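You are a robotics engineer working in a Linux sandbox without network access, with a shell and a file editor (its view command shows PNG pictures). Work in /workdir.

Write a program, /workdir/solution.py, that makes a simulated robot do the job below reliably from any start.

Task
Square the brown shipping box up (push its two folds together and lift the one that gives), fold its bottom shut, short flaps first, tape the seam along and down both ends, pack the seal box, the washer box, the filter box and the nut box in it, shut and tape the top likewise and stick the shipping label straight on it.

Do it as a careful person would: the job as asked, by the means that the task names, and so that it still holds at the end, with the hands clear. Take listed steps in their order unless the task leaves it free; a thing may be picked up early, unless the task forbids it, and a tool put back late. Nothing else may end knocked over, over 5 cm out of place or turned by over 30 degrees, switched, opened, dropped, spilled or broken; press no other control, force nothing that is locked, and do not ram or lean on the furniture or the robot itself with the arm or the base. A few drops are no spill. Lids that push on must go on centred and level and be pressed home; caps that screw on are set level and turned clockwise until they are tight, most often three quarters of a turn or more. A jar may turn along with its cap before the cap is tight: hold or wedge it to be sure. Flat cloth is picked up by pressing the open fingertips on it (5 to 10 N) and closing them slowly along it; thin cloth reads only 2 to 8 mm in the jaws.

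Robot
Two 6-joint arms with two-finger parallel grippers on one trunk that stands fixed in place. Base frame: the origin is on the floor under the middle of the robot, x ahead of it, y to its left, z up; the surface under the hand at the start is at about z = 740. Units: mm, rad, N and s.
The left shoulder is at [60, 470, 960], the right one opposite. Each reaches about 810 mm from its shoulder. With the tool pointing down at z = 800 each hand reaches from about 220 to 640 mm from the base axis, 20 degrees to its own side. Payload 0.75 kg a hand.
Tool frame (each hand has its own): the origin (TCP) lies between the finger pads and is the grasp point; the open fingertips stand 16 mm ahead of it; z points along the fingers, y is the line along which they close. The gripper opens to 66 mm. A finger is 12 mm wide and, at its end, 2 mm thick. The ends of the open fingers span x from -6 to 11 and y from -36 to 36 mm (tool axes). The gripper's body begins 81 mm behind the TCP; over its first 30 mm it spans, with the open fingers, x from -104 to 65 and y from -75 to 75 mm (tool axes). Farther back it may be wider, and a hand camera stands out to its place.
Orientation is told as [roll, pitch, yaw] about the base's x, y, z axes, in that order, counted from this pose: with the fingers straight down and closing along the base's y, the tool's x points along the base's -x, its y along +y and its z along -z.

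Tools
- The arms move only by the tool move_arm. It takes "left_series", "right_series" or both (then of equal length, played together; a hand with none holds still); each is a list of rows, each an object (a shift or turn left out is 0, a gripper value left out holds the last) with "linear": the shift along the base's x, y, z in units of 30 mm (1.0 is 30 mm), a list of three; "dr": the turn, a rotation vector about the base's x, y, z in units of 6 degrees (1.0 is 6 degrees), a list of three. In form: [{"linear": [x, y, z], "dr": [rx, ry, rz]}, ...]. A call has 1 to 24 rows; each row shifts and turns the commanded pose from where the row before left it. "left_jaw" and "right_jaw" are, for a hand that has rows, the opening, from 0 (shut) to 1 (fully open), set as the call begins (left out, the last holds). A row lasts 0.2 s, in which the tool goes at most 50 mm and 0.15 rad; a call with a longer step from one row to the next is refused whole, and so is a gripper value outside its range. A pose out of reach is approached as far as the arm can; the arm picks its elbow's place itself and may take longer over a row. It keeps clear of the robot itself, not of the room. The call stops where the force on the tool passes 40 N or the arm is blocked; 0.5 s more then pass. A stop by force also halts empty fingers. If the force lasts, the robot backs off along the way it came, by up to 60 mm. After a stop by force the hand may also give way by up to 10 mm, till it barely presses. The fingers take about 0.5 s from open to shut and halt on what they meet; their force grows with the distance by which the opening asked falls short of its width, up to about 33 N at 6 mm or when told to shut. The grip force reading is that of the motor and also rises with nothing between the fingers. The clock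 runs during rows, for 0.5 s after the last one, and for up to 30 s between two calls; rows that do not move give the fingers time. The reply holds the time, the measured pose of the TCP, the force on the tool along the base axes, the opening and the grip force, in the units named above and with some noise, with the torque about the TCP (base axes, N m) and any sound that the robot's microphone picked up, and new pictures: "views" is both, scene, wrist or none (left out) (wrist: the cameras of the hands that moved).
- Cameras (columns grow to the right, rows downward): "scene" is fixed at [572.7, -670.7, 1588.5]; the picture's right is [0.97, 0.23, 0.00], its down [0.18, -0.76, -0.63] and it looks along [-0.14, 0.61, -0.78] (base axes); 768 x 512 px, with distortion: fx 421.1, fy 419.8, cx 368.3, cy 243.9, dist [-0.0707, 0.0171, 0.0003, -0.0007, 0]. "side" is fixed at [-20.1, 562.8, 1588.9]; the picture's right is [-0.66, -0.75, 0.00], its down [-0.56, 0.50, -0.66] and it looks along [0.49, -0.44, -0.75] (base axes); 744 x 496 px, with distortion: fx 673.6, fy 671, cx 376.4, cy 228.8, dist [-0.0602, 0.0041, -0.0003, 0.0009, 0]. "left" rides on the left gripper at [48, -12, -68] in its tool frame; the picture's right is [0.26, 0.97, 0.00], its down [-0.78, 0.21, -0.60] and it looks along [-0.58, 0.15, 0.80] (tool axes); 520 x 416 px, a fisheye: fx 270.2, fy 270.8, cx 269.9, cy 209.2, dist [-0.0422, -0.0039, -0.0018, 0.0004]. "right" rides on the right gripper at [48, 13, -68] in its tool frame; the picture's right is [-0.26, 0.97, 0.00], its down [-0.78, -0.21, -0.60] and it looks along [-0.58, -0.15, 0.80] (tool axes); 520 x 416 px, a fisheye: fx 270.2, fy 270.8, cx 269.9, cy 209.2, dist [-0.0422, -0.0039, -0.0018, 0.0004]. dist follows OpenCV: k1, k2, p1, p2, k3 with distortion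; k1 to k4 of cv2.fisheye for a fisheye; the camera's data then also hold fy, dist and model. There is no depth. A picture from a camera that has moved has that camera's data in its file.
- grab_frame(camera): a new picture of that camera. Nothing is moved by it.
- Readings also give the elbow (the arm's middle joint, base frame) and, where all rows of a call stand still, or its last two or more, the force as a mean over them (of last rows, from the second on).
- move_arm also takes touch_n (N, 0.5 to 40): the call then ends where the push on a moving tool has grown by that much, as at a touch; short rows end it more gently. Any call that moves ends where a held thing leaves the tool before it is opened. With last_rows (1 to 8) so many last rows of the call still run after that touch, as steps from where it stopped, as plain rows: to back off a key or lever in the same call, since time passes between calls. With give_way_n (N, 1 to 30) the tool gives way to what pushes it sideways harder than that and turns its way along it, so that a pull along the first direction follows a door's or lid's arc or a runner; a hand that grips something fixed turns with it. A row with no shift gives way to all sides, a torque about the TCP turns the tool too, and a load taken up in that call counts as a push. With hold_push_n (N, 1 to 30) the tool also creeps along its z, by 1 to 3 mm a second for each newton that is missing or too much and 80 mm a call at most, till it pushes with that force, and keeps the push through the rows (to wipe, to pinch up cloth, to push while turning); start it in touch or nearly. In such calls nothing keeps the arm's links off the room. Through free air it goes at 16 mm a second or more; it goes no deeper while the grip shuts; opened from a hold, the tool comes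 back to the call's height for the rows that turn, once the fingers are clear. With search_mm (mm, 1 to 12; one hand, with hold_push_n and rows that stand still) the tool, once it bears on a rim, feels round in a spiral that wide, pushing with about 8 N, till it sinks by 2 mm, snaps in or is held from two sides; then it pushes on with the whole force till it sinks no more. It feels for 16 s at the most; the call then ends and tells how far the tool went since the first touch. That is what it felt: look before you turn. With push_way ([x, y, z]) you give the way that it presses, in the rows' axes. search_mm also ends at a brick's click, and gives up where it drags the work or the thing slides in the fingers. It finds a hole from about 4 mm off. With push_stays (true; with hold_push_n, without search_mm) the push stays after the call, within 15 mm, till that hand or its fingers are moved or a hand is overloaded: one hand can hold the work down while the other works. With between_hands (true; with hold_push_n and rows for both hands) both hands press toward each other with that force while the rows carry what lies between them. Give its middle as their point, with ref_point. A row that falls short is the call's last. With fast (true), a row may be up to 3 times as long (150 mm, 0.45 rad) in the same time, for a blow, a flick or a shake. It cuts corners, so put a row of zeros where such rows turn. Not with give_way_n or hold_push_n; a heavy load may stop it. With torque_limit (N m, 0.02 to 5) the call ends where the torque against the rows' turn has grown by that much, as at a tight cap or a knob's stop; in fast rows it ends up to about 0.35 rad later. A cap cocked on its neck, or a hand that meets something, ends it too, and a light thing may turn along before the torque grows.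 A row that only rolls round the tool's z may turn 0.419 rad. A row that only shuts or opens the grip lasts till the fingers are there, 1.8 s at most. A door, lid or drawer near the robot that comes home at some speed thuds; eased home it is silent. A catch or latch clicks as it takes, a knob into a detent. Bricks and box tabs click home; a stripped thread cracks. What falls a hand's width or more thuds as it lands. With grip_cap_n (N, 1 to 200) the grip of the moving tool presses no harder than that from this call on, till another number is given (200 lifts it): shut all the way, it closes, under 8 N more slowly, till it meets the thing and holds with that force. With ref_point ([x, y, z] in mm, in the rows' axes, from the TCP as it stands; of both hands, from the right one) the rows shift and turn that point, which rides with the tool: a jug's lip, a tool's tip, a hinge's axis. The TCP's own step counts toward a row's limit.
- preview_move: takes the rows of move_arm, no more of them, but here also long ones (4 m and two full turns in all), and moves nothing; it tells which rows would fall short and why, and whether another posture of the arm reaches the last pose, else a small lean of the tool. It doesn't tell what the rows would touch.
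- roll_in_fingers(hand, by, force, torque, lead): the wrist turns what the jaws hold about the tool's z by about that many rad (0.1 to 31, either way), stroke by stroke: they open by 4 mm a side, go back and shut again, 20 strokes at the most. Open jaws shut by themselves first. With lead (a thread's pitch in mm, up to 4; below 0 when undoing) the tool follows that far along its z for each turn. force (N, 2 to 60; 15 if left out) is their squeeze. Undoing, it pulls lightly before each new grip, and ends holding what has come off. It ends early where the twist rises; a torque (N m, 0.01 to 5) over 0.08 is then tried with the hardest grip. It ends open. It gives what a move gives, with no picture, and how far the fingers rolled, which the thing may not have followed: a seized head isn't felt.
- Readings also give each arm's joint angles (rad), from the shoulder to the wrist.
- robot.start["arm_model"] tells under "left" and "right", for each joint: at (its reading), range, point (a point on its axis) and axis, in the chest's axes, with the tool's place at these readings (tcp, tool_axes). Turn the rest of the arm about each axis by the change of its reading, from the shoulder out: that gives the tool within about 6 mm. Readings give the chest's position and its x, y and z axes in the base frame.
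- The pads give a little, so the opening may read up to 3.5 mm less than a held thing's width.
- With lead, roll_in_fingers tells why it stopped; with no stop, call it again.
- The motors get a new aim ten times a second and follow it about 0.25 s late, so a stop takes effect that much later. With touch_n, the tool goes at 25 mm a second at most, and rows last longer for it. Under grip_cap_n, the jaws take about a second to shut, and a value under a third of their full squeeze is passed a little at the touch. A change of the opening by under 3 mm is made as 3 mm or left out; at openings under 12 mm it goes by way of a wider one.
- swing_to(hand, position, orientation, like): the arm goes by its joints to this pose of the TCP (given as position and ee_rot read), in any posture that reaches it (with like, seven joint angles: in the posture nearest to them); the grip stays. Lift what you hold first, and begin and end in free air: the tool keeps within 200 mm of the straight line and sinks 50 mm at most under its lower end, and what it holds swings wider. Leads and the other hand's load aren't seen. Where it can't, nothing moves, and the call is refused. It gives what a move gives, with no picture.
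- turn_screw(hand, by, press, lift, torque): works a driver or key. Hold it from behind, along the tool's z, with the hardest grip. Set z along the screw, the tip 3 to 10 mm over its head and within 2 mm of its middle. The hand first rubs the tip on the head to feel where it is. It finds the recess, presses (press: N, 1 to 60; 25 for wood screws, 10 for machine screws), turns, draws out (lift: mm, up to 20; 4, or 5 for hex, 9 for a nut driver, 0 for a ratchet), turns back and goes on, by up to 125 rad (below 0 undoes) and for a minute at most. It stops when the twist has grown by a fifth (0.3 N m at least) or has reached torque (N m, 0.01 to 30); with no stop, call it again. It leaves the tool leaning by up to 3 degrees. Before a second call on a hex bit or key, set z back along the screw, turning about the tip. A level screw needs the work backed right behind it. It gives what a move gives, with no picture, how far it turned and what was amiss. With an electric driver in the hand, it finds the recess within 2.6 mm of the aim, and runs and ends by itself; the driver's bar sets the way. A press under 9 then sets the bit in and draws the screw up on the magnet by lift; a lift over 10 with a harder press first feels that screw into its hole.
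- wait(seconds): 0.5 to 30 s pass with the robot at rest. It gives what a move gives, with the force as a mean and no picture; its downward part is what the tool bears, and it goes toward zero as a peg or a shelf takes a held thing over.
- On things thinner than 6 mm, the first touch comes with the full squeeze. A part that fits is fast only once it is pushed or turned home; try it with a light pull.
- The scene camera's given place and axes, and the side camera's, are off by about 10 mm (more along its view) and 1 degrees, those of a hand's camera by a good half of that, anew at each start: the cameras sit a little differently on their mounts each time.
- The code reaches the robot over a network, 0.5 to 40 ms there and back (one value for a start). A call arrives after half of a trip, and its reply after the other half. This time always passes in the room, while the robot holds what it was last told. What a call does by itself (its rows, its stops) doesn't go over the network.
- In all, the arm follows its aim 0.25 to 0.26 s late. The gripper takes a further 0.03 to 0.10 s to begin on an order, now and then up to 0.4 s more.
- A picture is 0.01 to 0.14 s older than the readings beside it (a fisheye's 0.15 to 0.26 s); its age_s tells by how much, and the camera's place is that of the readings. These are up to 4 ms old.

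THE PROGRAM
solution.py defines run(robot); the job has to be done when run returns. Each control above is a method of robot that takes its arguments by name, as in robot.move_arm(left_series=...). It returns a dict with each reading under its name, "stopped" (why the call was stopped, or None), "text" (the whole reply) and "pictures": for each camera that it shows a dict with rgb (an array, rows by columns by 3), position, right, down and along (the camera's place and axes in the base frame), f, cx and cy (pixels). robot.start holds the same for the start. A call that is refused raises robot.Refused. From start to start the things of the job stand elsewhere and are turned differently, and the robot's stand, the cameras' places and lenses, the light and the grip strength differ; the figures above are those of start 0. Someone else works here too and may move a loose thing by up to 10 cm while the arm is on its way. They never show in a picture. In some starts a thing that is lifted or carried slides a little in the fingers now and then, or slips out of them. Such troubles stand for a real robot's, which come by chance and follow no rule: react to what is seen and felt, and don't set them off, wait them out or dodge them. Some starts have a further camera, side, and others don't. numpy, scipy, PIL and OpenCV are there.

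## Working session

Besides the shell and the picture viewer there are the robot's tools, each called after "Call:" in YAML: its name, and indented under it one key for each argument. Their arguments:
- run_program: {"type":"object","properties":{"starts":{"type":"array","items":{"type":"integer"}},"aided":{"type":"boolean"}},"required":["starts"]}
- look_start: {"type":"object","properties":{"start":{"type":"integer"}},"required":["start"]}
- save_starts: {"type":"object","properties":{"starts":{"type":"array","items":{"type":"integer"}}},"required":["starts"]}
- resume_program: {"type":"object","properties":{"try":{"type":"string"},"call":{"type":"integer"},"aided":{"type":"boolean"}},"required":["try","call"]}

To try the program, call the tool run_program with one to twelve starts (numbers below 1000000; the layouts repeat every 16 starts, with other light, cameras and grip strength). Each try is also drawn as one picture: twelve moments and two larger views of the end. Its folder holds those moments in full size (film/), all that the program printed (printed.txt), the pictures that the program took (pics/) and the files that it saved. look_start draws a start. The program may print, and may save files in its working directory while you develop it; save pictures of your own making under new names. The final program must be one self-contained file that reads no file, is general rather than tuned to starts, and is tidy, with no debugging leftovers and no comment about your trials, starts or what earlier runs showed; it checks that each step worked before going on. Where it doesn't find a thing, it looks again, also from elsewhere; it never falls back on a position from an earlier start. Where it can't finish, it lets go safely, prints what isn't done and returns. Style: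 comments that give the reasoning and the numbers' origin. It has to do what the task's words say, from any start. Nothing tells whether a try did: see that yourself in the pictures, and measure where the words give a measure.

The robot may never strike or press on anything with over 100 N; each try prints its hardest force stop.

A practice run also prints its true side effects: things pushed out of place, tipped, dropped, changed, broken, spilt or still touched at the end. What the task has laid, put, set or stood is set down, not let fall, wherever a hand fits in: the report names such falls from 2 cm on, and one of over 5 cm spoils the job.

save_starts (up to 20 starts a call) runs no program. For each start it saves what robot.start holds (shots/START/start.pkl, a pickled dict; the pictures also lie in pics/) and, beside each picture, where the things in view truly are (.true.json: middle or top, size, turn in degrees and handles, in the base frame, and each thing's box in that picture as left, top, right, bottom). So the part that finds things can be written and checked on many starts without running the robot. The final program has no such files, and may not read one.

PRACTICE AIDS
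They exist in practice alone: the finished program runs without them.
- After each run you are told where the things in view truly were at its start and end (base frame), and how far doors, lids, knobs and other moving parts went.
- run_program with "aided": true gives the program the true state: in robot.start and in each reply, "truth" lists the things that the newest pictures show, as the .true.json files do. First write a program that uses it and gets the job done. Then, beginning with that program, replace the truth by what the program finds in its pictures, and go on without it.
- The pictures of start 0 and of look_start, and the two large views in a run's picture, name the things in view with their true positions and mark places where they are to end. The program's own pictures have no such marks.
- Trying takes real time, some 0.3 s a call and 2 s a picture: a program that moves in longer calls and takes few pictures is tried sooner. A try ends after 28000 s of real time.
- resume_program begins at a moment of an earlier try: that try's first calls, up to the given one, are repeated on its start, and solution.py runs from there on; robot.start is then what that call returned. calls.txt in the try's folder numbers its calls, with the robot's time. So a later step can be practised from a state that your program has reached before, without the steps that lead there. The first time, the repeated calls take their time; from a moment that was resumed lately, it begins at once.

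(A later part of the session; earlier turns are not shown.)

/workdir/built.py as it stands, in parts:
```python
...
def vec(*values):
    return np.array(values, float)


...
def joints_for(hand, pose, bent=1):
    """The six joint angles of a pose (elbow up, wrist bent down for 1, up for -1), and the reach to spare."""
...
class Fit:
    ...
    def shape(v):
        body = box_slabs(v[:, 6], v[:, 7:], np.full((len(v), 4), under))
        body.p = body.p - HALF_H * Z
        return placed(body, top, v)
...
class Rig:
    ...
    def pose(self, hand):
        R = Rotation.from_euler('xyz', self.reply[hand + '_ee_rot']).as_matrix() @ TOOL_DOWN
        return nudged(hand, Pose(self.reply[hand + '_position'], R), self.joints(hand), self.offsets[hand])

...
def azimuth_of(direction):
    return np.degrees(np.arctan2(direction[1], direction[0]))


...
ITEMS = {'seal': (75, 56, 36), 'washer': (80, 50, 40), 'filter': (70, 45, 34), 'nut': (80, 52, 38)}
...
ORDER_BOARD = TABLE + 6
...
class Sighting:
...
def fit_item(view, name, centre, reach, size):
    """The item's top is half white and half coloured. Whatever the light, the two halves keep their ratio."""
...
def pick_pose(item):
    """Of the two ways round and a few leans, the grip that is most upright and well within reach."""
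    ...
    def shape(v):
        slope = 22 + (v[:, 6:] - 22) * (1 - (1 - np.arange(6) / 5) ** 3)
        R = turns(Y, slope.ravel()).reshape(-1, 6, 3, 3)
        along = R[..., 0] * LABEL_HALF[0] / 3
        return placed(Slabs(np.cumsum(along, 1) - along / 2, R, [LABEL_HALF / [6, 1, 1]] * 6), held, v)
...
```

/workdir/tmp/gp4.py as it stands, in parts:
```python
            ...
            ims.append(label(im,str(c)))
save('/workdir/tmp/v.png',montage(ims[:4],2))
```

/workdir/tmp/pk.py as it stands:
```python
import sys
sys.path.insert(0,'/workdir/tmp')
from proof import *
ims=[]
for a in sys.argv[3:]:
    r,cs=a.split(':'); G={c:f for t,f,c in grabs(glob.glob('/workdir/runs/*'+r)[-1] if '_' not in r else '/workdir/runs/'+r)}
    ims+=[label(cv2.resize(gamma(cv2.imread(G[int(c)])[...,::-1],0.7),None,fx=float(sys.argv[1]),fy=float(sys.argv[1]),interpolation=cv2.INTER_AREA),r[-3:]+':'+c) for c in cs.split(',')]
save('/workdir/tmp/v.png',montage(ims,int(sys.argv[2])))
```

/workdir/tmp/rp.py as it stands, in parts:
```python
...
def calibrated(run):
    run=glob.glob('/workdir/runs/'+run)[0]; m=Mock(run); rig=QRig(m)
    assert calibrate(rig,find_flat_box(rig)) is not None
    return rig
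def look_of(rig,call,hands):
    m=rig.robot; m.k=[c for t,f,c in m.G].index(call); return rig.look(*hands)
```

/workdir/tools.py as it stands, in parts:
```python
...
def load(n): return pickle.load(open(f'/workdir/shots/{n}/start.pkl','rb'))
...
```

```bash
cd /workdir && cat runs/108_start402/printed.txt; cat runs/108_start414/printed.txt; cat runs/108_start411/printed.txt; cat src/packing.py; cat tmp/driver.py; cat dev2.py 2>/dev/null || cat src/dev2.py
```

```text
Done after 29 s: find the box and the tape gun.
Done after 158 s: square the box up.
Done after 187 s: stand it bottom up.
Done after 280 s: fold the bottom shut.
Done after 408 s: tape the bottom.
Done after 478 s: turn the box over.
Snag: stopped in row 3 (left hand): the force on the tool passed its limit at 40 N (the readings are from after the stop); the commanded pose is now the measured one.
Done after 694 s: pack the four small boxes.
Done after 817 s: fold the top shut.
Done after 954 s: tape the top.
Done after 1064 s: stick the label on.
Done after 28 s: find the box and the tape gun.
Done after 156 s: square the box up.
Done after 185 s: stand it bottom up.
Done after 278 s: fold the bottom shut.
Done after 402 s: tape the bottom.
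Done after 473 s: turn the box over.
Done after 672 s: pack the four small boxes.
Done after 794 s: fold the top shut.
Done after 919 s: tape the top.
Done after 1029 s: stick the label on.
Done after 28 s: find the box and the tape gun.
Done after 157 s: square the box up.
Done after 186 s: stand it bottom up.
Done after 298 s: fold the bottom shut.
Done after 426 s: tape the bottom.
Done after 499 s: turn the box over.
Snag: stopped in row 5 (left hand): the held thing left the tool; the commanded pose is now the measured one.
Snag: stopped in row 4 (left hand): the held thing left the tool; the commanded pose is now the measured one.
Done after 752 s: pack the four small boxes.
Done after 875 s: fold the top shut.
Done after 1000 s: tape the top.
Done after 1109 s: stick the label on.
from goods import *

# The box's floor under its top: the height over the flaps, less two layers of board.
FLOOR = 2 * BOARD - 2 * HALF_H
# Places in the box: x, y, height of the underside over the floor, azimuth and lean. They leave the ends free, where
# the short flaps have to dip in, and 16 mm for a finger between the seal and filter boxes, across which the nut box lies.
SLOTS = {'seal': (26, -32, 0, -90, -6), 'washer': (0, 41, 0, 0, 15), 'filter': (-41, -32, 2, -90, 6), 'nut': (3, -28, 36, -90, 0)}
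# The hand in the axes of an item, whose origin is the middle of its top.
ITEM_GRIP = tip_pose(vec(0, 0, -13), hand_axes(0, 76), TIP)


def slot_pose(name):
    x, y, lift, azimuth, lean = SLOTS[name]
    _, width, height = ITEMS[name]
    flat = level([x, y, FLOOR + lift + height + 2], azimuth)
    lean *= np.sign(flat.R[:, 0] @ (X + Y))
    return flat @ Pose().turned(turn(X, lean), vec(0, -np.sign(lean) * width / 2, -height))


def pick_pose(item):
    """Of the two ways round and a few leans, the grip that is most upright and well within reach."""
    def cost(pose, lean):
        q, spare = joints_for('left', pose.shifted(60 * Z))
        return abs(lean) + 2 * max(0, 15 - spare) + 3 * abs(q[5])

    options = [(item @ Pose(R=turn(Z, way) @ turn(X, lean)) @ ITEM_GRIP, lean)
               for way in (0, 180) for lean in (0, 5, -5, 10, -10, 15, -15)]
    return min(options, key=lambda option: cost(*option))[0]


def over_flaps(pose):
    """So high that an item in the fingers passes 3 cm over the upright flaps, and drawn in from where the arm would
    have to stretch for that."""
    for _ in range(3):
        pose = within_reach('left', Pose([*pose.p[:2], TABLE + 245], pose.R), 35)
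    return pose


def find_item(rig, name):
    """Looks over the order board from several places. What may be the item, but is half hidden by a finger or shows
    poorly, gets a closer look."""
    middle = vec(490, 380, ORDER_BOARD + ITEMS[name][2])
    for x, y, distance, swing in ((0, 0, 380, 18), (-110, 0, 380, -8), (0, -110, 420, 30), (0, 110, 420, 5), (0, 0, 520, 0)):
        target = middle + vec(x, y, 0)
        for far in (distance, 300):
            seen = fit_item(look_at(rig, ['left'], target, far, 86, swing)[0], name, middle, 300, ITEMS[name])
            rig.seen('the %s box' % name, None, seen)
            if seen.quality > 0.7:
                return seen.pose
            target = middle + np.clip(seen.pose.p - middle, [-190, -200, 0], [90, 200, 0])
    raise Trouble('the %s box was not found' % name)


def holds_item(rig, name):
    return abs(rig.width('left') - ITEMS[name][1]) < 7 and rig.reply['left_grip_force'] > 5


def pick_item(rig, name):
    """Returns the hand's pose at the grip."""
    item = find_item(rig, name)
    rig.travel(left=over_flaps(pick_pose(item)))
    for _ in range(3):
        rig.reach(left=pick_pose(item).shifted(60 * Z))
        seen = fit_item(rig.look('left')[0], name, item.p, 110, ITEMS[name])
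        rig.seen('the %s box' % name, None, seen)
        if seen.quality < 0.7:
            break
        moved, item = np.linalg.norm(seen.pose.p - item.p), seen.pose
        if moved < 15:
            grip = pick_pose(item)
            rig.reach(left=grip.shifted(25 * Z), within=1.5)
            rig.reach(left=grip, step=8)
            rig.move(jaws={'left': 0}, rest=4, grip_cap_n=14)
            rig.note('holds', rig.width('left'), rig.reply['left_grip_force'])
            if holds_item(rig, name):
                return grip
            break
    raise Snag('the %s box is not in the fingers' % name)


def leave_item(rig, grip):
    rig.move(jaws={'left': rig.width('left') + 8}, rest=3)
    rig.move(left=[grip @ Pose(-25 * Z), over_flaps(grip @ Pose(-25 * Z))], step=25, grip_cap_n=200)


def set_down(rig, grip):
    rig.move(left=within_reach('left', rig.aim['left'].shifted(50 * Z), 10), step=15)
    rig.reach(left=over_flaps(rig.aim['left']), within=8)
    rig.travel(left=over_flaps(grip))
    rig.reach(left=grip.shifted(55 * Z), step=20)
    rig.reach(left=grip.shifted(10 * Z), step=8, within=2)
    # The last centimetre is not made good from the readings, which would only press the item on the floor.
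    rig.move(left=grip, step=5)
    rig.note('in')
    leave_item(rig, grip)


def move_item(job, name):
    """An item that cannot be got into its place goes back to where it was, so that it is never let fall."""
    rig, top = job.rig, job.box.top
    grip = pick_item(rig, name)
    # The box may have been moved meanwhile. Within 6 mm, the earlier measure by two cameras is the better one.
    box = see_box(job, hands=['right'])
    if off_spot(box, PACKING_SPOT, 40, 10):
        return leave_item(rig, grip)
    try:
        set_down(rig, (box.top if apart(box.top, top)[0] > 6 else top) @ slot_pose(name) @ ITEM_GRIP)
    except Snag:
        if not holds_item(rig, name):
            raise
        set_down(rig, grip)


def in_box(views, top, name):
    """The area (mm2) of the item's colour that shows through the box's opening, at the height of the item's top."""
    x, y = np.meshgrid(np.arange(-105, 106, 2.0), np.arange(-70, 71, 2.0))
    points = np.stack([x, y, np.full_like(x, slot_pose(name).p[2])], -1)
    # Lit by the light from its own walls, the box's inside comes up to 0.6 of the seal box's orange.
    least, areas = 0.62 if name == 'seal' else 0.4, []
    for view in views:
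        eye = top.inv() @ view.pose.p
        rim = points + (eye - points) * points[..., 2:] / (points[..., 2:] - eye[2])
        through = inside(rim[..., 0] / INNER_L, rim[..., 1] / INNER_W)
        areas.append(4 * (sample(view.coloured(HUES[name], least), view.project(top @ points)) * through).sum())
    return max(areas)


def pack_item(job, name):
    rig = job.rig
    for _ in range(4):
        open_wide(job)
        try:
            move_item(job, name)
        except Snag:
            withdraw(rig, TABLE + 245)
        top = see_box(job).top
        rig.travel(left=vantage('left', top @ slot_pose(name).p, 300, -40, 92))
        area = in_box(rig.look(*HANDS), top, name)
        rig.note('area', area)
        rig.packed(top)
        # The coloured half of an item's top has 1600 mm2 or more, of which the walls may hide most.
        if area > 200:
            return
    raise Trouble('the %s box could not be packed' % name)


def pack(job):
    for name in ITEMS:
        pack_item(job, name)
import sys
sys.path.insert(0,'/workdir')
from dev2 import *
def run(robot):
    drive(robot)
from dev import *
from seeing import *
import json,time,traceback
def truth_of(rig): return getattr(rig,'truth',{})
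class Spy:
    """passes calls on, keeps the newest truth and counts"""
    def __init__(self,robot): self._r=robot; self.start=robot.start; self.Refused=robot.Refused; self.n=0; self.T={}; self.last=robot.start
    def __getattr__(self,name):
        f=getattr(self._r,name)
        def call(**k):
            r=f(**k); self.n+=1
            if r.get('truth'): self.T.update(things(r)); self.now=things(r)
            if 'left_position' in r: self.last=r
            for l in r.get('text','').split('\n'):
                if l.startswith('heard') and not set(l[7:].split(', '))<={'rip','snap'} or 'slip' in l or 'left the' in l or 'leaves' in l: P('   HEARD',l[:120])
            return r
        return call
import camtools
class LRig(Rig):
    nlook=0
    def force(self,hand): return vec(*self.reply[hand+'_force'])
    def play(self,paths,jaws=None,**o):
        fr=[f for f in traceback.extract_stack() if '/src/' in f.filename and 'motion' not in f.filename or f.filename.endswith('built.py') and f.name not in dir(Rig)]
        at=(fr[-1].name,fr[-1].lineno) if fr else ''
        if traceback.extract_stack()[-2].name=='travel':
            for h,p in paths.items():
                z=[q.p[2] for q in p]; lo=min(self.aim[h].p[2],z[-1])
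                if min(z)<lo-25 and min(z)<1000: P('   DIP',at,h,'%.0f under %.0f at'%(lo-min(z),lo),f0(p[int(np.argmin(z))].p))
        try: Rig.play(self,paths,jaws,**o)
        except Snag as e:
            P('   STOP',at,str(e)[:70],{h:f0(np.degrees(self.joints(h))) for h in paths}); raise
        short=[k[:40]+':'+str(v)[:60] for k,v in self.reply.items() if ' hand' in k]
        if short: P('   SHORT',at,short)
    def reach(self,*a,**k):
        try: Rig.reach(self,*a,**k)
        except Snag as e:
            if 'its place' in str(e): P('   SNAG reach',traceback.extract_stack()[-2].name,traceback.extract_stack()[-2].lineno)
            raise
    def gunlog(self,T,G):
        import exp3
        K=exp3.gun_pose(self); I=self.robot.T; side='bottom' if T.p[2]>880 else 'top'
        c,m=T.inv()@(self.aim['right']@G.inv()).p,T.inv()@(self.pose('right')@G.inv()).p; t=vec(0,0,0); dl=0; sh=vec(0,0)
        if K is not None and 'front %s flap'%side in I and 'back %s flap'%side in I:
            a,b=vec(*I['front %s flap'%side]['centre']),vec(*I['back %s flap'%side]['centre']); yaw=(I['brown shipping box']['yaw']+32+45)%90-45-32
            B=level([*(a+b)[:2]/2,919.75 if side=='bottom' else 845.5],yaw); g=K.inv()@self.pose('right'); t=B.inv()@K.p; dl=np.degrees(np.arctan2(-g.R[2,2],g.R[0,2])); sh=(T.inv()@B.p)[:2]
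        heard=''.join(l[7:] for l in self.reply['text'].split('\n') if l.startswith('heard')); tilt=0 if K is None else np.degrees(np.arctan2((T.R.T@K.R[:,0])[0],-K.R[2,0]))
        P('   tk c%-16s m%-16s t%-16s%1s box%s dl%.0f w%.1f tilt%.0f F%s %s'%(f0(c),f0(m),f0(t),'S' if 'snap' in self.reply['text'] else '',f0(sh),dl,self.width('right'),tilt,f0(T.R.T@self.force('right')),heard))
    def rolled(self,F):
        I=things(self.reply); b=I.get('brown shipping box')
        k=[k for k in ('front top flap','back top flap') if k in I]
        if not b or not k: return '?'
        w=I.get('back wall') if k[0][0]=='b' else b
        if not w: return '?'
        d=F.R.T@(vec(*I[k[0]]['centre'])-w['centre']); c=F.inv()@vec(*b['centre'])
        if os.environ.get('FILM'): self.robot.grab_frame(camera='scene')
        return 'roll %.0f ctr %s F %s %s'%(np.degrees(np.arctan2(d[0],-d[2])),f0(c),f0(F.R.T@self.force('left')),f0(F.R.T@self.force('right')))
    def packed(self,T):
        I=self.robot.T; b=I['inside']; B=level([*b['top'][:2],T.p[2]],b['yaw']); B=B if B.R[0,0]*T.R[0,0]+B.R[1,0]*T.R[1,0]>0 else B@Pose(R=turn(Z,180))
        P('   in box',' '.join('%s %s y%.0f t%d'%(k[:3],f0(B.inv()@vec(*t['centre'])),(t['yaw']-azimuth_of(B.R[:,0])+45)%180-45,t['tilt']) for k,t in I.items() if k in('seal box','washer box','filter box','nut box','shipping label') and np.linalg.norm(vec(*t['centre'])-T.p)<150))
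    def griplog(self,G):
        import exp3; self.track=[]
        P('   seen grip',f1(G.p),'delta %.1f'%np.degrees(np.arctan2(-G.R[2,2],G.R[0,2])),'twist %.1f'%np.degrees(np.arcsin(G.R[1,2]))); exp3.true_grip(self)
    def look(self,*hands):
        views=Rig.look(self,*hands); os.makedirs('looks',exist_ok=True); LRig.nlook+=1
        pickle.dump(dict(hands=hands,truth=dict(self.robot.T),t=self.reply['t'],tool={h:(self.pose(h).p,self.pose(h).R) for h in HANDS},
            views=[(dict({k:v for k,v in w.pic.items() if k!='rgb'},png=cv2.imencode('.png',w.rgb)[1]),w.pose.p,w.pose.R,self.slack,self.cast[h]) for h,w in zip(hands,views)]),open('looks/%03d.pk'%LRig.nlook,'wb'))
        return views
    def seen(self,what,views,fit):
        P('  see#%d'%LRig.nlook,what,'q%.2f n%d'%(fit.quality,fit.found),f0(fit.x),'|',tstr(self.robot.now if hasattr(self.robot,'now') else {},what))
    def note(self,tag,*more):
        if more: return P(tag,*[f1(m) if isinstance(m,np.ndarray) and m.ndim==1 else ('%.1f'%m if isinstance(m,float) else m) for m in more])
        P(tag,' '.join('%s e%s F%s'%(h[0],f0(self.pose(h).p-self.aim[h].p),f0(self.force(h))) for h in HANDS),tstr(things(self.reply),'box'))
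def tstr(T,what):
    if 'box' in what and not any(n in what for n in ('seal','washer','filter','nut')):
        b=T.get('brown shipping box',{}); w=T.get('left wall',{}).get('now') or (180-T['back wall']['now'] if 'back wall' in T else -1)
        return '%s y%s t%s c%.0f '%(f0(b.get('centre',[])),b.get('yaw'),b.get('tilt'),w)+' '.join('%s=%.0f'%(k[0]+k.split()[1][0],T[k]['now']) for k in sorted(T,key=lambda k:(k.split()+[''])[1]+k) if k.endswith('flap') and abs(T[k]['now'])>1.5)
    for k,t in T.items():
        if 'centre' in t and k.split()[-2:]==what.split()[-2:] or ('label' in what and 'label' in k): return '%s y%s t%s'%(f0(t['centre']),t['yaw'],t['tilt'])
    return ''
def load_look(run,n):
    import glob
    d=pickle.load(open(glob.glob('/workdir/runs/%s/looks/%03d.pk'%(run if '_' in run else run+'*',n))[0],'rb')); views=[]
    for pic,p,R,slack,cast in d['views']:
        w=View(dict(pic,rgb=cv2.imdecode(pic['png'],1)),slack,cast); w.pose=Pose(p,R); views.append(w)
    return views,d
NAMES='survey square_box stand_up fold1 tape1 turn_over pack fold2 tape2 stick_label'.split()
def drive(robot,resume=None,until=None,steps=None):
    """resume: (run folder, step name)"""
    import main
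    spy=Spy(robot); job=main.Job(LRig(spy)); steps=steps or list(zip(NAMES,[s for _,s in main.STEPS])); names=[n for n,_ in steps]
    first=0
    if resume:
        S=pickle.load(open('/workdir/runs/%s/ck_%s.pk'%resume,'rb')); job.__dict__.update(S['job']); job.rig.__dict__.update(S['rig']); first=names.index(resume[1]) if resume[1] in names else 0
    try:
        for name,s in steps[first:]+[('end',main.clear_hands)]:
            job.rig.wait(0.5)
            pickle.dump(dict(t=job.rig.reply['t'],job={k:v for k,v in job.__dict__.items() if k!='rig'},rig={k:v for k,v in job.rig.__dict__.items() if k not in('robot','reply','views')}),open('ck_%s.pk'%name,'wb'))
            P('=== %s t%.0f n%d'%(name,job.rig.reply['t'],spy.n))
            if name==until: break
            s(job)
    except Trouble as e: P('TROUBLE',e)
    except Exception: P(traceback.format_exc()[-900:])
```

```bash
cd /workdir && cat src/goods.py; sed -n 345,500p runs/108_start402/calls.txt | awk '{printf "%s:%s:%s  ", $1,$2,substr($4,1,4)} END {print ""}'; grep -v "s move_arm$\|s wait$\|s grab_frame$" runs/108_start402/calls.txt | head
```

```text
from turning import *

# ---- Packing ----

# Length, width and height of the small boxes, and the hue of the coloured half of their faces.
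ITEMS = {'seal': (75, 56, 36), 'washer': (80, 50, 40), 'filter': (70, 45, 34), 'nut': (80, 52, 38)}
HUES = {'seal': vec(0.75, -0.9), 'washer': vec(-0.8, 0.7), 'filter': vec(-0.75, -0.45), 'nut': vec(1.2, -0.15)}
# Logarithms of red, green and blue of the top's coloured half, white letters included, over those of its white half.
TINTS = {'seal': vec(0, -0.37, -0.77), 'washer': vec(-0.51, -0.33, -0.09), 'filter': vec(-0.62, -0.26, -0.48),
         'nut': vec(-0.15, -0.77, -0.8)}
# The top of the board that the small boxes stand on; the label's half sizes, and its height on the feeder.
ORDER_BOARD = TABLE + 6
LABEL_HALF, FEEDER = vec(57, 38, 0.2), TABLE + 81


class Sighting:
    """A thing with a level, oblong top, as one picture shows it: the middle of the top, with x along it."""

    def __init__(self, view, paint, half, score, pose, rise):
        body = rigid([((0, 0, -half[2]), 0, half)], pose)
        fit = Fit([view], [paint], body, np.zeros(6), [8, 8, rise, 0, 0, 8], reaches=(10, 6, 4, 3), spacing=4)
        self.pose = adjusted(pose, fit.x)
        self.found, self.x = fit.found, np.r_[self.pose.p, azimuth_of(self.pose.R[:, 0])]  # dev
        # Print, blur and shaded sides leave about two thirds of the match and of the outline.
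        self.quality = min(score / 0.6, fit.quality / 0.7, 1)


def fit_item(view, name, centre, reach, size):
    """The item's top is half white and half coloured. Whatever the light, the two halves keep their ratio."""
    def rate(coloured, plain, around):
        ratio = np.log((coloured[..., :3] + 6) / (plain[..., :3] + 6))
        # Blur and glare make the colour paler, by up to a third.
        error = ratio - np.clip(ratio @ tint / (tint @ tint), 0.65, 1.1)[..., None] * tint
        alike = np.exp(-error.var(-1) / 0.1 ** 2 - error.mean(-1) ** 2 / 0.35 ** 2)
        return alike * ramp(coloured[..., 4], 0, 0.1) * plain[..., 3] * (1 - around[..., 3])

    own, white, tint, half = view.coloured(HUES[name]), view.white(), TINTS[name], vec(*size) / 2
    parts = lambda u, v: inside(u, v) & (v > 0), lambda u, v: inside(u, v) & (v < 0), lambda u, v: border(u, v) & (v < 0)
    layers = np.dstack([view.image, white, own])
    score, pose = best_match(view, centre, reach, half[:2], layers, parts, rate, range(0, 360, 10))
    return Sighting(view, np.maximum(own, white), half, score, pose, 3)


def fit_label(view, centre, reach, yaws):
    white = view.white()
    score, pose = best_match(view, centre, reach, LABEL_HALF[:2], white, (inside, border), lambda on, off: on * (1 - off), yaws)
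    return Sighting(view, white, LABEL_HALF, score, pose, 1)
345:522.5:move  346:524.8:move  347:525.5:move  348:527.2:move  349:528.4:move  350:530.3:move  351:532.5:move  352:534.6:move  353:535.6:wait  354:535.6:grab  355:535.7:grab  356:537.7:move  357:538.8:wait  358:538.8:grab  359:538.8:grab  360:542.0:move  361:543.0:wait  362:543.0:grab  363:546.1:move  364:547.7:move  365:548.4:move  366:549.2:move  367:549.9:move  368:550.9:wait  369:550.9:grab  370:552.3:move  371:553.0:move  372:553.8:move  373:554.5:move  374:555.6:move  375:557.9:move  376:558.7:move  377:559.7:wait  378:559.7:grab  379:561.1:move  380:562.9:move  381:565.4:move  382:567.3:move  383:568.1:move  384:568.9:move  385:570.6:move  386:571.4:move  387:572.8:move  388:575.2:move  389:577.3:move  390:579.0:move  391:580.1:wait  392:580.1:grab  393:580.1:grab  394:582.0:move  395:583.0:wait  396:583.1:grab  397:583.1:grab  398:585.9:move  399:586.9:wait  400:586.9:grab  401:589.9:move  402:591.4:move  403:592.3:move  404:593.0:move  405:594.1:wait  406:594.1:grab  407:595.7:move  408:596.4:move  409:597.1:move  410:598.5:move  411:601.2:move  412:601.9:move  413:603.0:wait  414:603.0:grab  415:604.4:move  416:606.1:move  417:608.0:move  418:610.2:move  419:610.9:move  420:612.7:move  421:613.8:move  422:615.3:move  423:617.5:move  424:619.6:move  425:620.6:wait  426:620.6:grab  427:620.7:grab  428:622.6:move  429:623.6:wait  430:623.6:grab  431:623.6:grab  432:626.6:move  433:627.6:wait  434:627.6:grab  435:630.7:move  436:632.2:move  437:633.0:move  438:633.7:move  439:634.7:wait  440:634.7:grab  441:636.3:move  442:637.1:move  443:637.8:move  444:639.1:move  445:640.3:move  446:641.6:move  447:642.7:move  448:643.6:move  449:645.4:move  450:647.9:move  451:649.0:wait  452:649.0:grab  453:649.0:grab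  454:650.9:move  455:651.9:wait  456:651.9:grab  457:652.0:grab  458:654.9:move  459:656.0:wait  460:656.0:grab  461:659.1:move  462:660.6:move  463:661.4:move  464:662.4:wait  465:662.4:grab  466:663.9:move  467:664.7:move  468:666.0:move  469:666.7:move  470:667.5:move  471:668.2:move  472:670.3:move  473:671.1:move  474:672.1:wait  475:672.1:grab  476:673.5:move  477:675.2:move  478:676.0:move  479:678.1:move  480:679.9:move  481:680.6:move  482:681.3:move  483:683.1:move  484:684.0:move  485:686.0:move  486:687.9:move  487:690.0:move  488:691.0:wait  489:691.1:grab  490:691.1:grab  491:693.0:move  492:694.0:wait  493:694.0:grab  494:694.1:grab  495:696.2:move  496:699.4:move  497:700.3:move  498:701.0:move  499:701.8:move  500:703.1:move  
```

```bash
cd /workdir && ./py tmp/pk.py 0.9 4 108_start402:434,440,460,465 && cp tmp/v.png tmp/va.png && ./py tmp/pk.py 0.75 5 108_start414:0,3,360,369,400,431,469,647 ; ls runs/108_start414/film; ls runs/108_start414/pics | grep png | tr '\n' ' '
```

```text
00_0s.png
01_40s.png
02_72s.png
03_117s.png
04_189s.png
05_260s.png
06_322s.png
07_445s.png
08_620s.png
09_770s.png
10_901s.png
11_1034s.png
000_left.png 000_right.png 000_scene.png 000_side.png 003_left.png 004_right.png 008_left.png 009_right.png 013_left.png 014_right.png 017_left.png 018_right.png 022_left.png 023_right.png 025_left.png 026_right.png 030_right.png 033_left.png 034_right.png 049_left.png 050_right.png 056_left.png 077_right.png 103_right.png 118_right.png 125_left.png 126_right.png 144_left.png 145_right.png 167_left.png 168_right.png 194_left.png 195_right.png 222_left.png 223_right.png 231_right.png 235_right.png 240_right.png 252_left.png 253_right.png 294_right.png 303_right.png 308_left.png 309_right.png 312_left.png 313_right.png 334_left.png 335_right.png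 355_left.png 356_right.png 368_left.png 369_right.png 372_left.png 378_left.png 386_right.png 403_left.png 404_right.png 407_left.png 408_right.png 411_left.png 416_left.png 423_right.png 437_left.png 438_right.png 441_left.png 442_right.png 445_left.png 452_left.png 461_right.png 477_left.png 478_right.png 481_left.png 482_right.png 485_left.png 490_left.png 499_right.png 516_left.png 517_right.png 520_left.png 521_right.png 537_left.png 538_right.png 557_left.png 558_right.png 585_left.png 586_right.png 616_left.png 617_right.png 626_right.png 629_right.png 635_right.png 647_left.png 648_right.png 686_right.png 696_right.png 700_left.png 701_right.png 704_left.png 705_right.png 714_left.png 715_right.png 718_right.png 723_right.png 735_left.png 750_left.png 751_right.png 754_left.png 788_left.png 789_right.png 792_left.png Traceback (most recent call last):
  File "/workdir/tmp/pk.py", line 7, in <module>
    ims+=[label(cv2.resize(gamma(cv2.imread(G[int(c)])[...,::-1],0.7),None,fx=float(sys.argv[1]),fy=float(sys.argv[1]),interpolation=cv2.INTER_AREA),r[-3:]+':'+c) for c in cs.split(',')]
                                            ~^^^^^^^^
KeyError: 0
```

View /workdir/tmp/va.png

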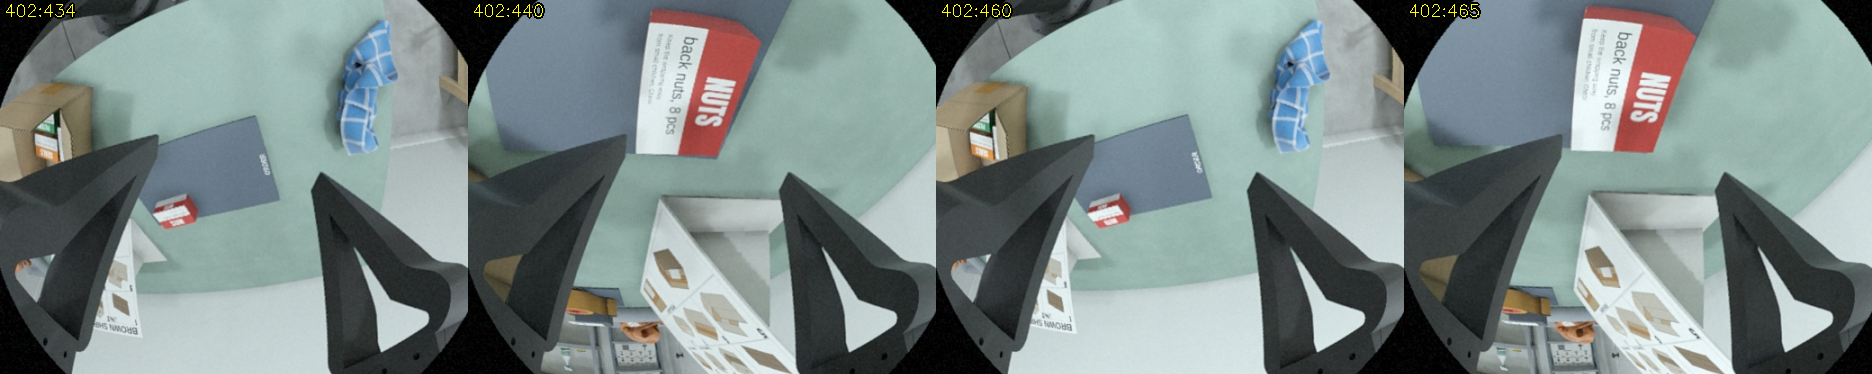

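View /workdir/runs/108_start414/film.png

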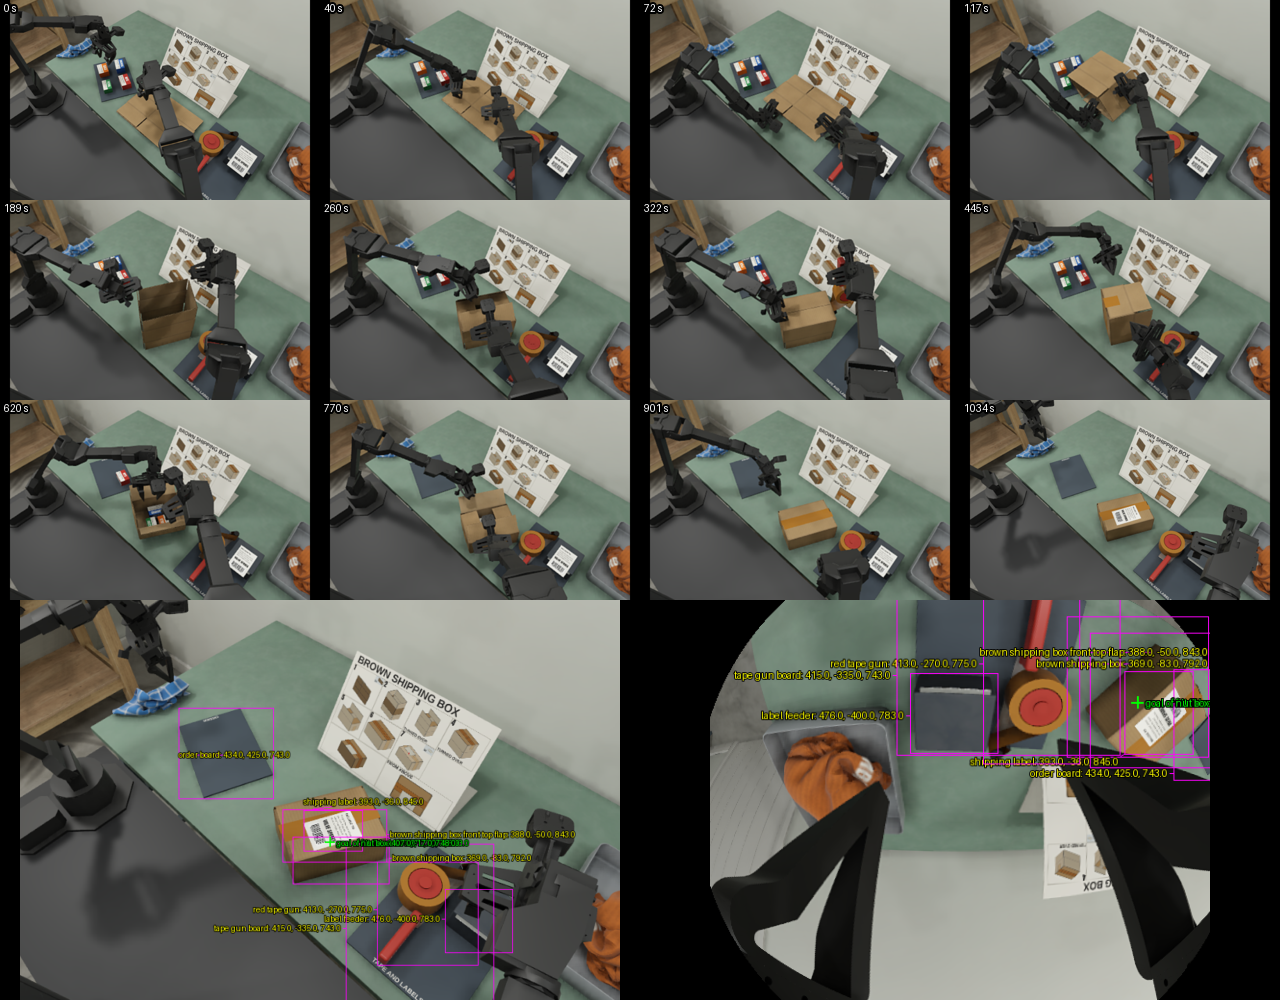

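```bash
cd /workdir && cat > tmp/d402.py <<'EOF'
import sys; sys.path.insert(0,"/workdir/tmp")
from rp import *
np.set_printoptions(precision=1,suppress=True)
rig=calibrated('108_start402')
G=rig.robot.G
print([(c,os.path.basename(f)) for t,f,c in G if 320<c<470])
item=None
for c in (324,362,400,434,440,460,465):
    try: v=look_of(rig,c,['left'])[0]
    except Exception as e: print(c,'none'); continue
    s=fit_item(v,'nut',vec(490,380,ORDER_BOARD+38) if c not in (440,465) else item.p,300 if c not in (440,465) else 110,ITEMS['nut']); item=s.pose
    P=rig.pose('left'); g=pick_pose(item)
    print(c,'q%.2f'%s.quality,item.p,'%.1f'%azimuth_of(item.R[:,0]),'hand',P.p,'grip',g.p,'az %.0f'%azimuth_of(g.R[:,2]),'spare %.0f'%joints_for('left',g)[1], joints_for('left',g)[0]*57.3)
    print('    body corners',[g@vec(x,y,-81) for x,y in ((-104,0),(-30,75),(-30,-75))])
EOF
./py tmp/d402.py; ls shots | head -30; ls shots/2/pics 2>/dev/null; python3 - <<'EOF'
import json,glob
for f in sorted(glob.glob('/workdir/shots/2/pics/*scene*.true.json')):
    d=json.load(open(f))
    for t in (d if isinstance(d,list) else d.get('things',d)): print(str(t)[:260])
EOF
```

```text
[(324, '365_left.png'), (325, '366_right.png'), (328, '369_left.png'), (334, '375_left.png'), (342, '383_right.png'), (354, '396_left.png'), (355, '397_right.png'), (358, '400_left.png'), (359, '401_right.png'), (362, '404_left.png'), (369, '412_left.png'), (378, '421_right.png'), (392, '436_left.png'), (393, '437_right.png'), (396, '440_left.png'), (397, '441_right.png'), (400, '444_left.png'), (406, '450_left.png'), (414, '458_right.png'), (426, '471_left.png'), (427, '472_right.png'), (430, '475_left.png'), (431, '476_right.png'), (434, '479_left.png'), (440, '485_left.png'), (452, '498_left.png'), (453, '499_right.png'),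 (456, '502_left.png'), (457, '503_right.png'), (460, '506_left.png'), (465, '511_left.png')]
324 q1.00 [644.9 189.8 784. ] -85.4 hand [ 303.5  184.1 1073.2] grip [644.  191.7 786.9] az -39 spare 26 [ 23.8  60.6  45.1   6.6  54.8 -66.3]
    body corners [array([623.7, 108.5, 887.1]), array([694.8, 186.2, 889.2]), array([550.4, 174.7, 850.4])]
362 q1.00 [638.6 191.2 783.5] -85.8 hand [ 375.3  412.8 1065.3] grip [638.  193.1 786.5] az -51 spare 17 [ 23.1  63.3  38.9   8.9  62.8 -66.9]
    body corners [array([626. , 110.7, 888.7]), array([697.5, 187.9, 884.1]), array([550.1, 177.1, 858. ])]
400 q1.00 [638.9 191.1 783.5] -85.8 hand [ 372.1  413.2 1058.6] grip [638.  193.  786.4] az -40 spare 32 [ 23.9  58.8  48.8   6.9  52.9 -67. ]
    body corners [array([617.1, 110. , 886.6]), array([688.8, 187.2, 888.7]), array([544.3, 176.6, 849.9])]
434 q1.00 [638.8 191.1 783.5] -85.6 hand [ 373.9  412.3 1060.3] grip [638.1 193.  786.5] az -51 spare 17 [ 23.2  63.4  38.8   8.8  62.8 -66.7]
    body corners [array([626.4, 110.5, 888.7]), array([697.6, 188. , 884. ]), array([550.3, 176.7, 858. ])]
440 q1.00 [641.2 194.6 784.2] -85.5 hand [638.1 195.1 844.9] grip [640.3 196.5 787.1] az -39 spare 31 [ 23.5  58.9  48.4   6.8  53.2 -66.9]
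    body corners [array([620. , 113.3, 887.3]), array([691.1, 191. , 889.4]), array([546.7, 179.5, 850.6])]
460 q1.00 [645.9 187.3 783.2] -85.3 hand [ 370.9  417.2 1064.5] grip [645.  189.1 786.1] az -39 spare 24 [ 24.   61.3  43.9   6.4  55.3 -65.9]
    body corners [array([624.8, 105.9, 886.3]), array([695.8, 183.7, 888.5]), array([551.4, 172. , 849.6])]
465 q1.00 [647.7 190.8 784.1] -85.1 hand [646.  189.4 845.5] grip [646.7 192.7 787. ] az -39 spare 24 [ 23.7  61.2  43.8   6.4  55.4 -66. ]
    body corners [array([626.9, 109.4, 887.2]), array([697.6, 187.5, 889.3]), array([553.2, 175.1, 850.5])]
0
1
10
11
12
13
14
15
2
3
4
5
6
7
8
9
000_left.json
000_left.png
000_left.true.json
000_right.json
000_right.png
000_right.true.json
000_scene.json
000_scene.png
000_scene.true.json
000_side.json
000_side.png
000_side.true.json
{'name': 'brown shipping box', 'centre': [431.0, -61.0, 742.0], 'size': [220.0, 101.0, 4.0], 'yaw': -94.0, 'tilt': 0, 'foot_top_z': [740.0, 743.0], 'box': [364, 295, 459, 337]}
{'name': 'seal box', 'centre': [535.0, 318.0, 764.0], 'size': [75.0, 56.0, 36.0], 'yaw': -86.0, 'tilt': 0, 'foot_top_z': [746.0, 782.0], 'box': [203, 332, 258, 386]}
{'name': 'brown shipping box inside', 'top': [387.0, -59.0, 818.0], 'size': [208.0, 138.0], 'yaw': -94.0}
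{'name': 'washer box', 'centre': [635.0, 322.0, 766.0], 'size': [80.0, 50.0, 40.0], 'yaw': -91.0, 'tilt': 0, 'foot_top_z': [746.0, 786.0], 'box': [172, 299, 227, 351]}
{'name': 'filter box', 'centre': [539.0, 188.0, 763.0], 'size': [70.0, 45.0, 34.0], 'yaw': -89.0, 'tilt': 0, 'foot_top_z': [746.0, 780.0], 'box': [265, 297, 311, 342]}
{'name': 'nut box', 'centre': [639.0, 192.0, 765.0], 'size': [80.0, 52.0, 38.0], 'yaw': -85.0, 'tilt': 0, 'foot_top_z': [746.0, 784.0], 'box': [230, 265, 282, 314]}
{'name': 'shipping label', 'centre': [487.0, -555.0, 821.0], 'size': [76.0, 114.0, 0.0], 'yaw': -87.0, 'tilt': 0, 'foot_top_z': [820.0, 822.0], 'box': [535, 128, 594, 164]}
{'name': 'brown shipping box back wall', 'centre': [421.0, -211.0, 751.0], 'moves': 'turns', 'axis': [-1.0, 0.07, 0.0], 'pivot': [414.0, -321.0, 749.0], 'now': 178.0, 'shut_open': [90.0, 0.0], 'box': [423, 219, 536, 296]}
{'name': 'brown shipping box back bottom flap', 'centre': [333.0, -205.0, 751.0], 'handles': [[301.0, -239.0, 751.0]], 'moves': 'turns', 'axis': [-0.07, -1.0, 0.0], 'pivot': [371.0, -208.0, 751.0], 'now': 0.0, 'shut_open': [90.0, 0.0], 'box': [458, 247, 562, 3
{'name': 'brown shipping box front bottom flap', 'centre': [343.0, -56.0, 742.0], 'handles': [[315.0, -18.0, 742.0]], 'moves': 'turns', 'axis': [0.07, 1.0, 0.0], 'pivot': [381.0, -58.0, 742.0], 'now': 0.0, 'shut_open': [90.0, 0.0], 'box': [399, 296, 509, 363]}
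{'name': 'brown shipping box back top flap', 'centre': [510.0, -217.0, 751.0], 'handles': [[540.0, -219.0, 751.0]], 'moves': 'turns', 'axis': [0.07, 1.0, 0.0], 'pivot': [472.0, -214.0, 751.0], 'now': 0.0, 'shut_open': [90.0, 0.0], 'box': [401, 200, 499, 264]}
{'name': 'brown shipping box left wall', 'centre': [433.0, -26.0, 748.0], 'moves': 'turns', 'axis': [-1.0, 0.07, 0.0], 'pivot': [429.0, -101.0, 749.0], 'now': 2.0, 'shut_open': [90.0, 0.0], 'box': [365, 266, 456, 335]}
{'name': 'brown shipping box left bottom flap', 'centre': [349.0, -21.0, 748.0], 'handles': [[317.0, -43.0, 749.0]], 'moves': 'turns', 'axis': [-0.07, -1.0, 0.03], 'pivot': [387.0, -23.0, 748.0], 'now': 0.0, 'shut_open': [90.0, 0.0], 'box': [397, 294, 482, 361
{'name': 'wiping cloth', 'centre': [474.0, 590.0, 766.0], 'corners': [[340.0, 654.0, 745.0], [578.0, 556.0, 775.0], [563.0, 599.0, 743.0], [354.0, 674.0, 741.0]], 'top_z': 816.0, 'own_corners': [[575.0, 555.0, 742.0], [476.0, 585.0, 741.0], [346.0, 660.0, 741.
{'name': 'brown shipping box front top flap', 'centre': [520.0, -67.0, 742.0], 'handles': [[550.0, -69.0, 742.0]], 'moves': 'turns', 'axis': [-0.07, -1.0, 0.0], 'pivot': [482.0, -65.0, 742.0], 'now': 0.0, 'shut_open': [90.0, 0.0], 'box': [343, 245, 423, 302]}
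{'name': 'brown shipping box left top flap', 'centre': [518.0, -32.0, 748.0], 'handles': [[548.0, -34.0, 748.0]], 'moves': 'turns', 'axis': [0.07, 1.0, -0.03], 'pivot': [480.0, -30.0, 748.0], 'now': 0.0, 'shut_open': [90.0, 0.0], 'box': [344, 245, 423, 302]}
```

```bash
cd /workdir && python3 - <<'EOF'
import cv2,glob,numpy as np
fs=sorted(glob.glob('/workdir/runs/108_start414/film/*.png'))
ims=[]
for f in fs:
    im=cv2.imread(f); h,w=im.shape[:2]
    c=im[int(.2*h):int(.62*h),int(.2*w):int(.52*w)]
    c=cv2.resize(c,None,fx=1.7,fy=1.7,interpolation=cv2.INTER_CUBIC); cv2.putText(c,f.split('/')[-1],(4,16),0,0.55,(0,255,255),1); ims.append(c)
cv2.imwrite('/workdir/tmp/v.png',np.vstack([np.hstack(ims[i:i+4]) for i in (0,4,8)]))
print(im.shape)
EOF
```

```text
(400, 640, 3)
```

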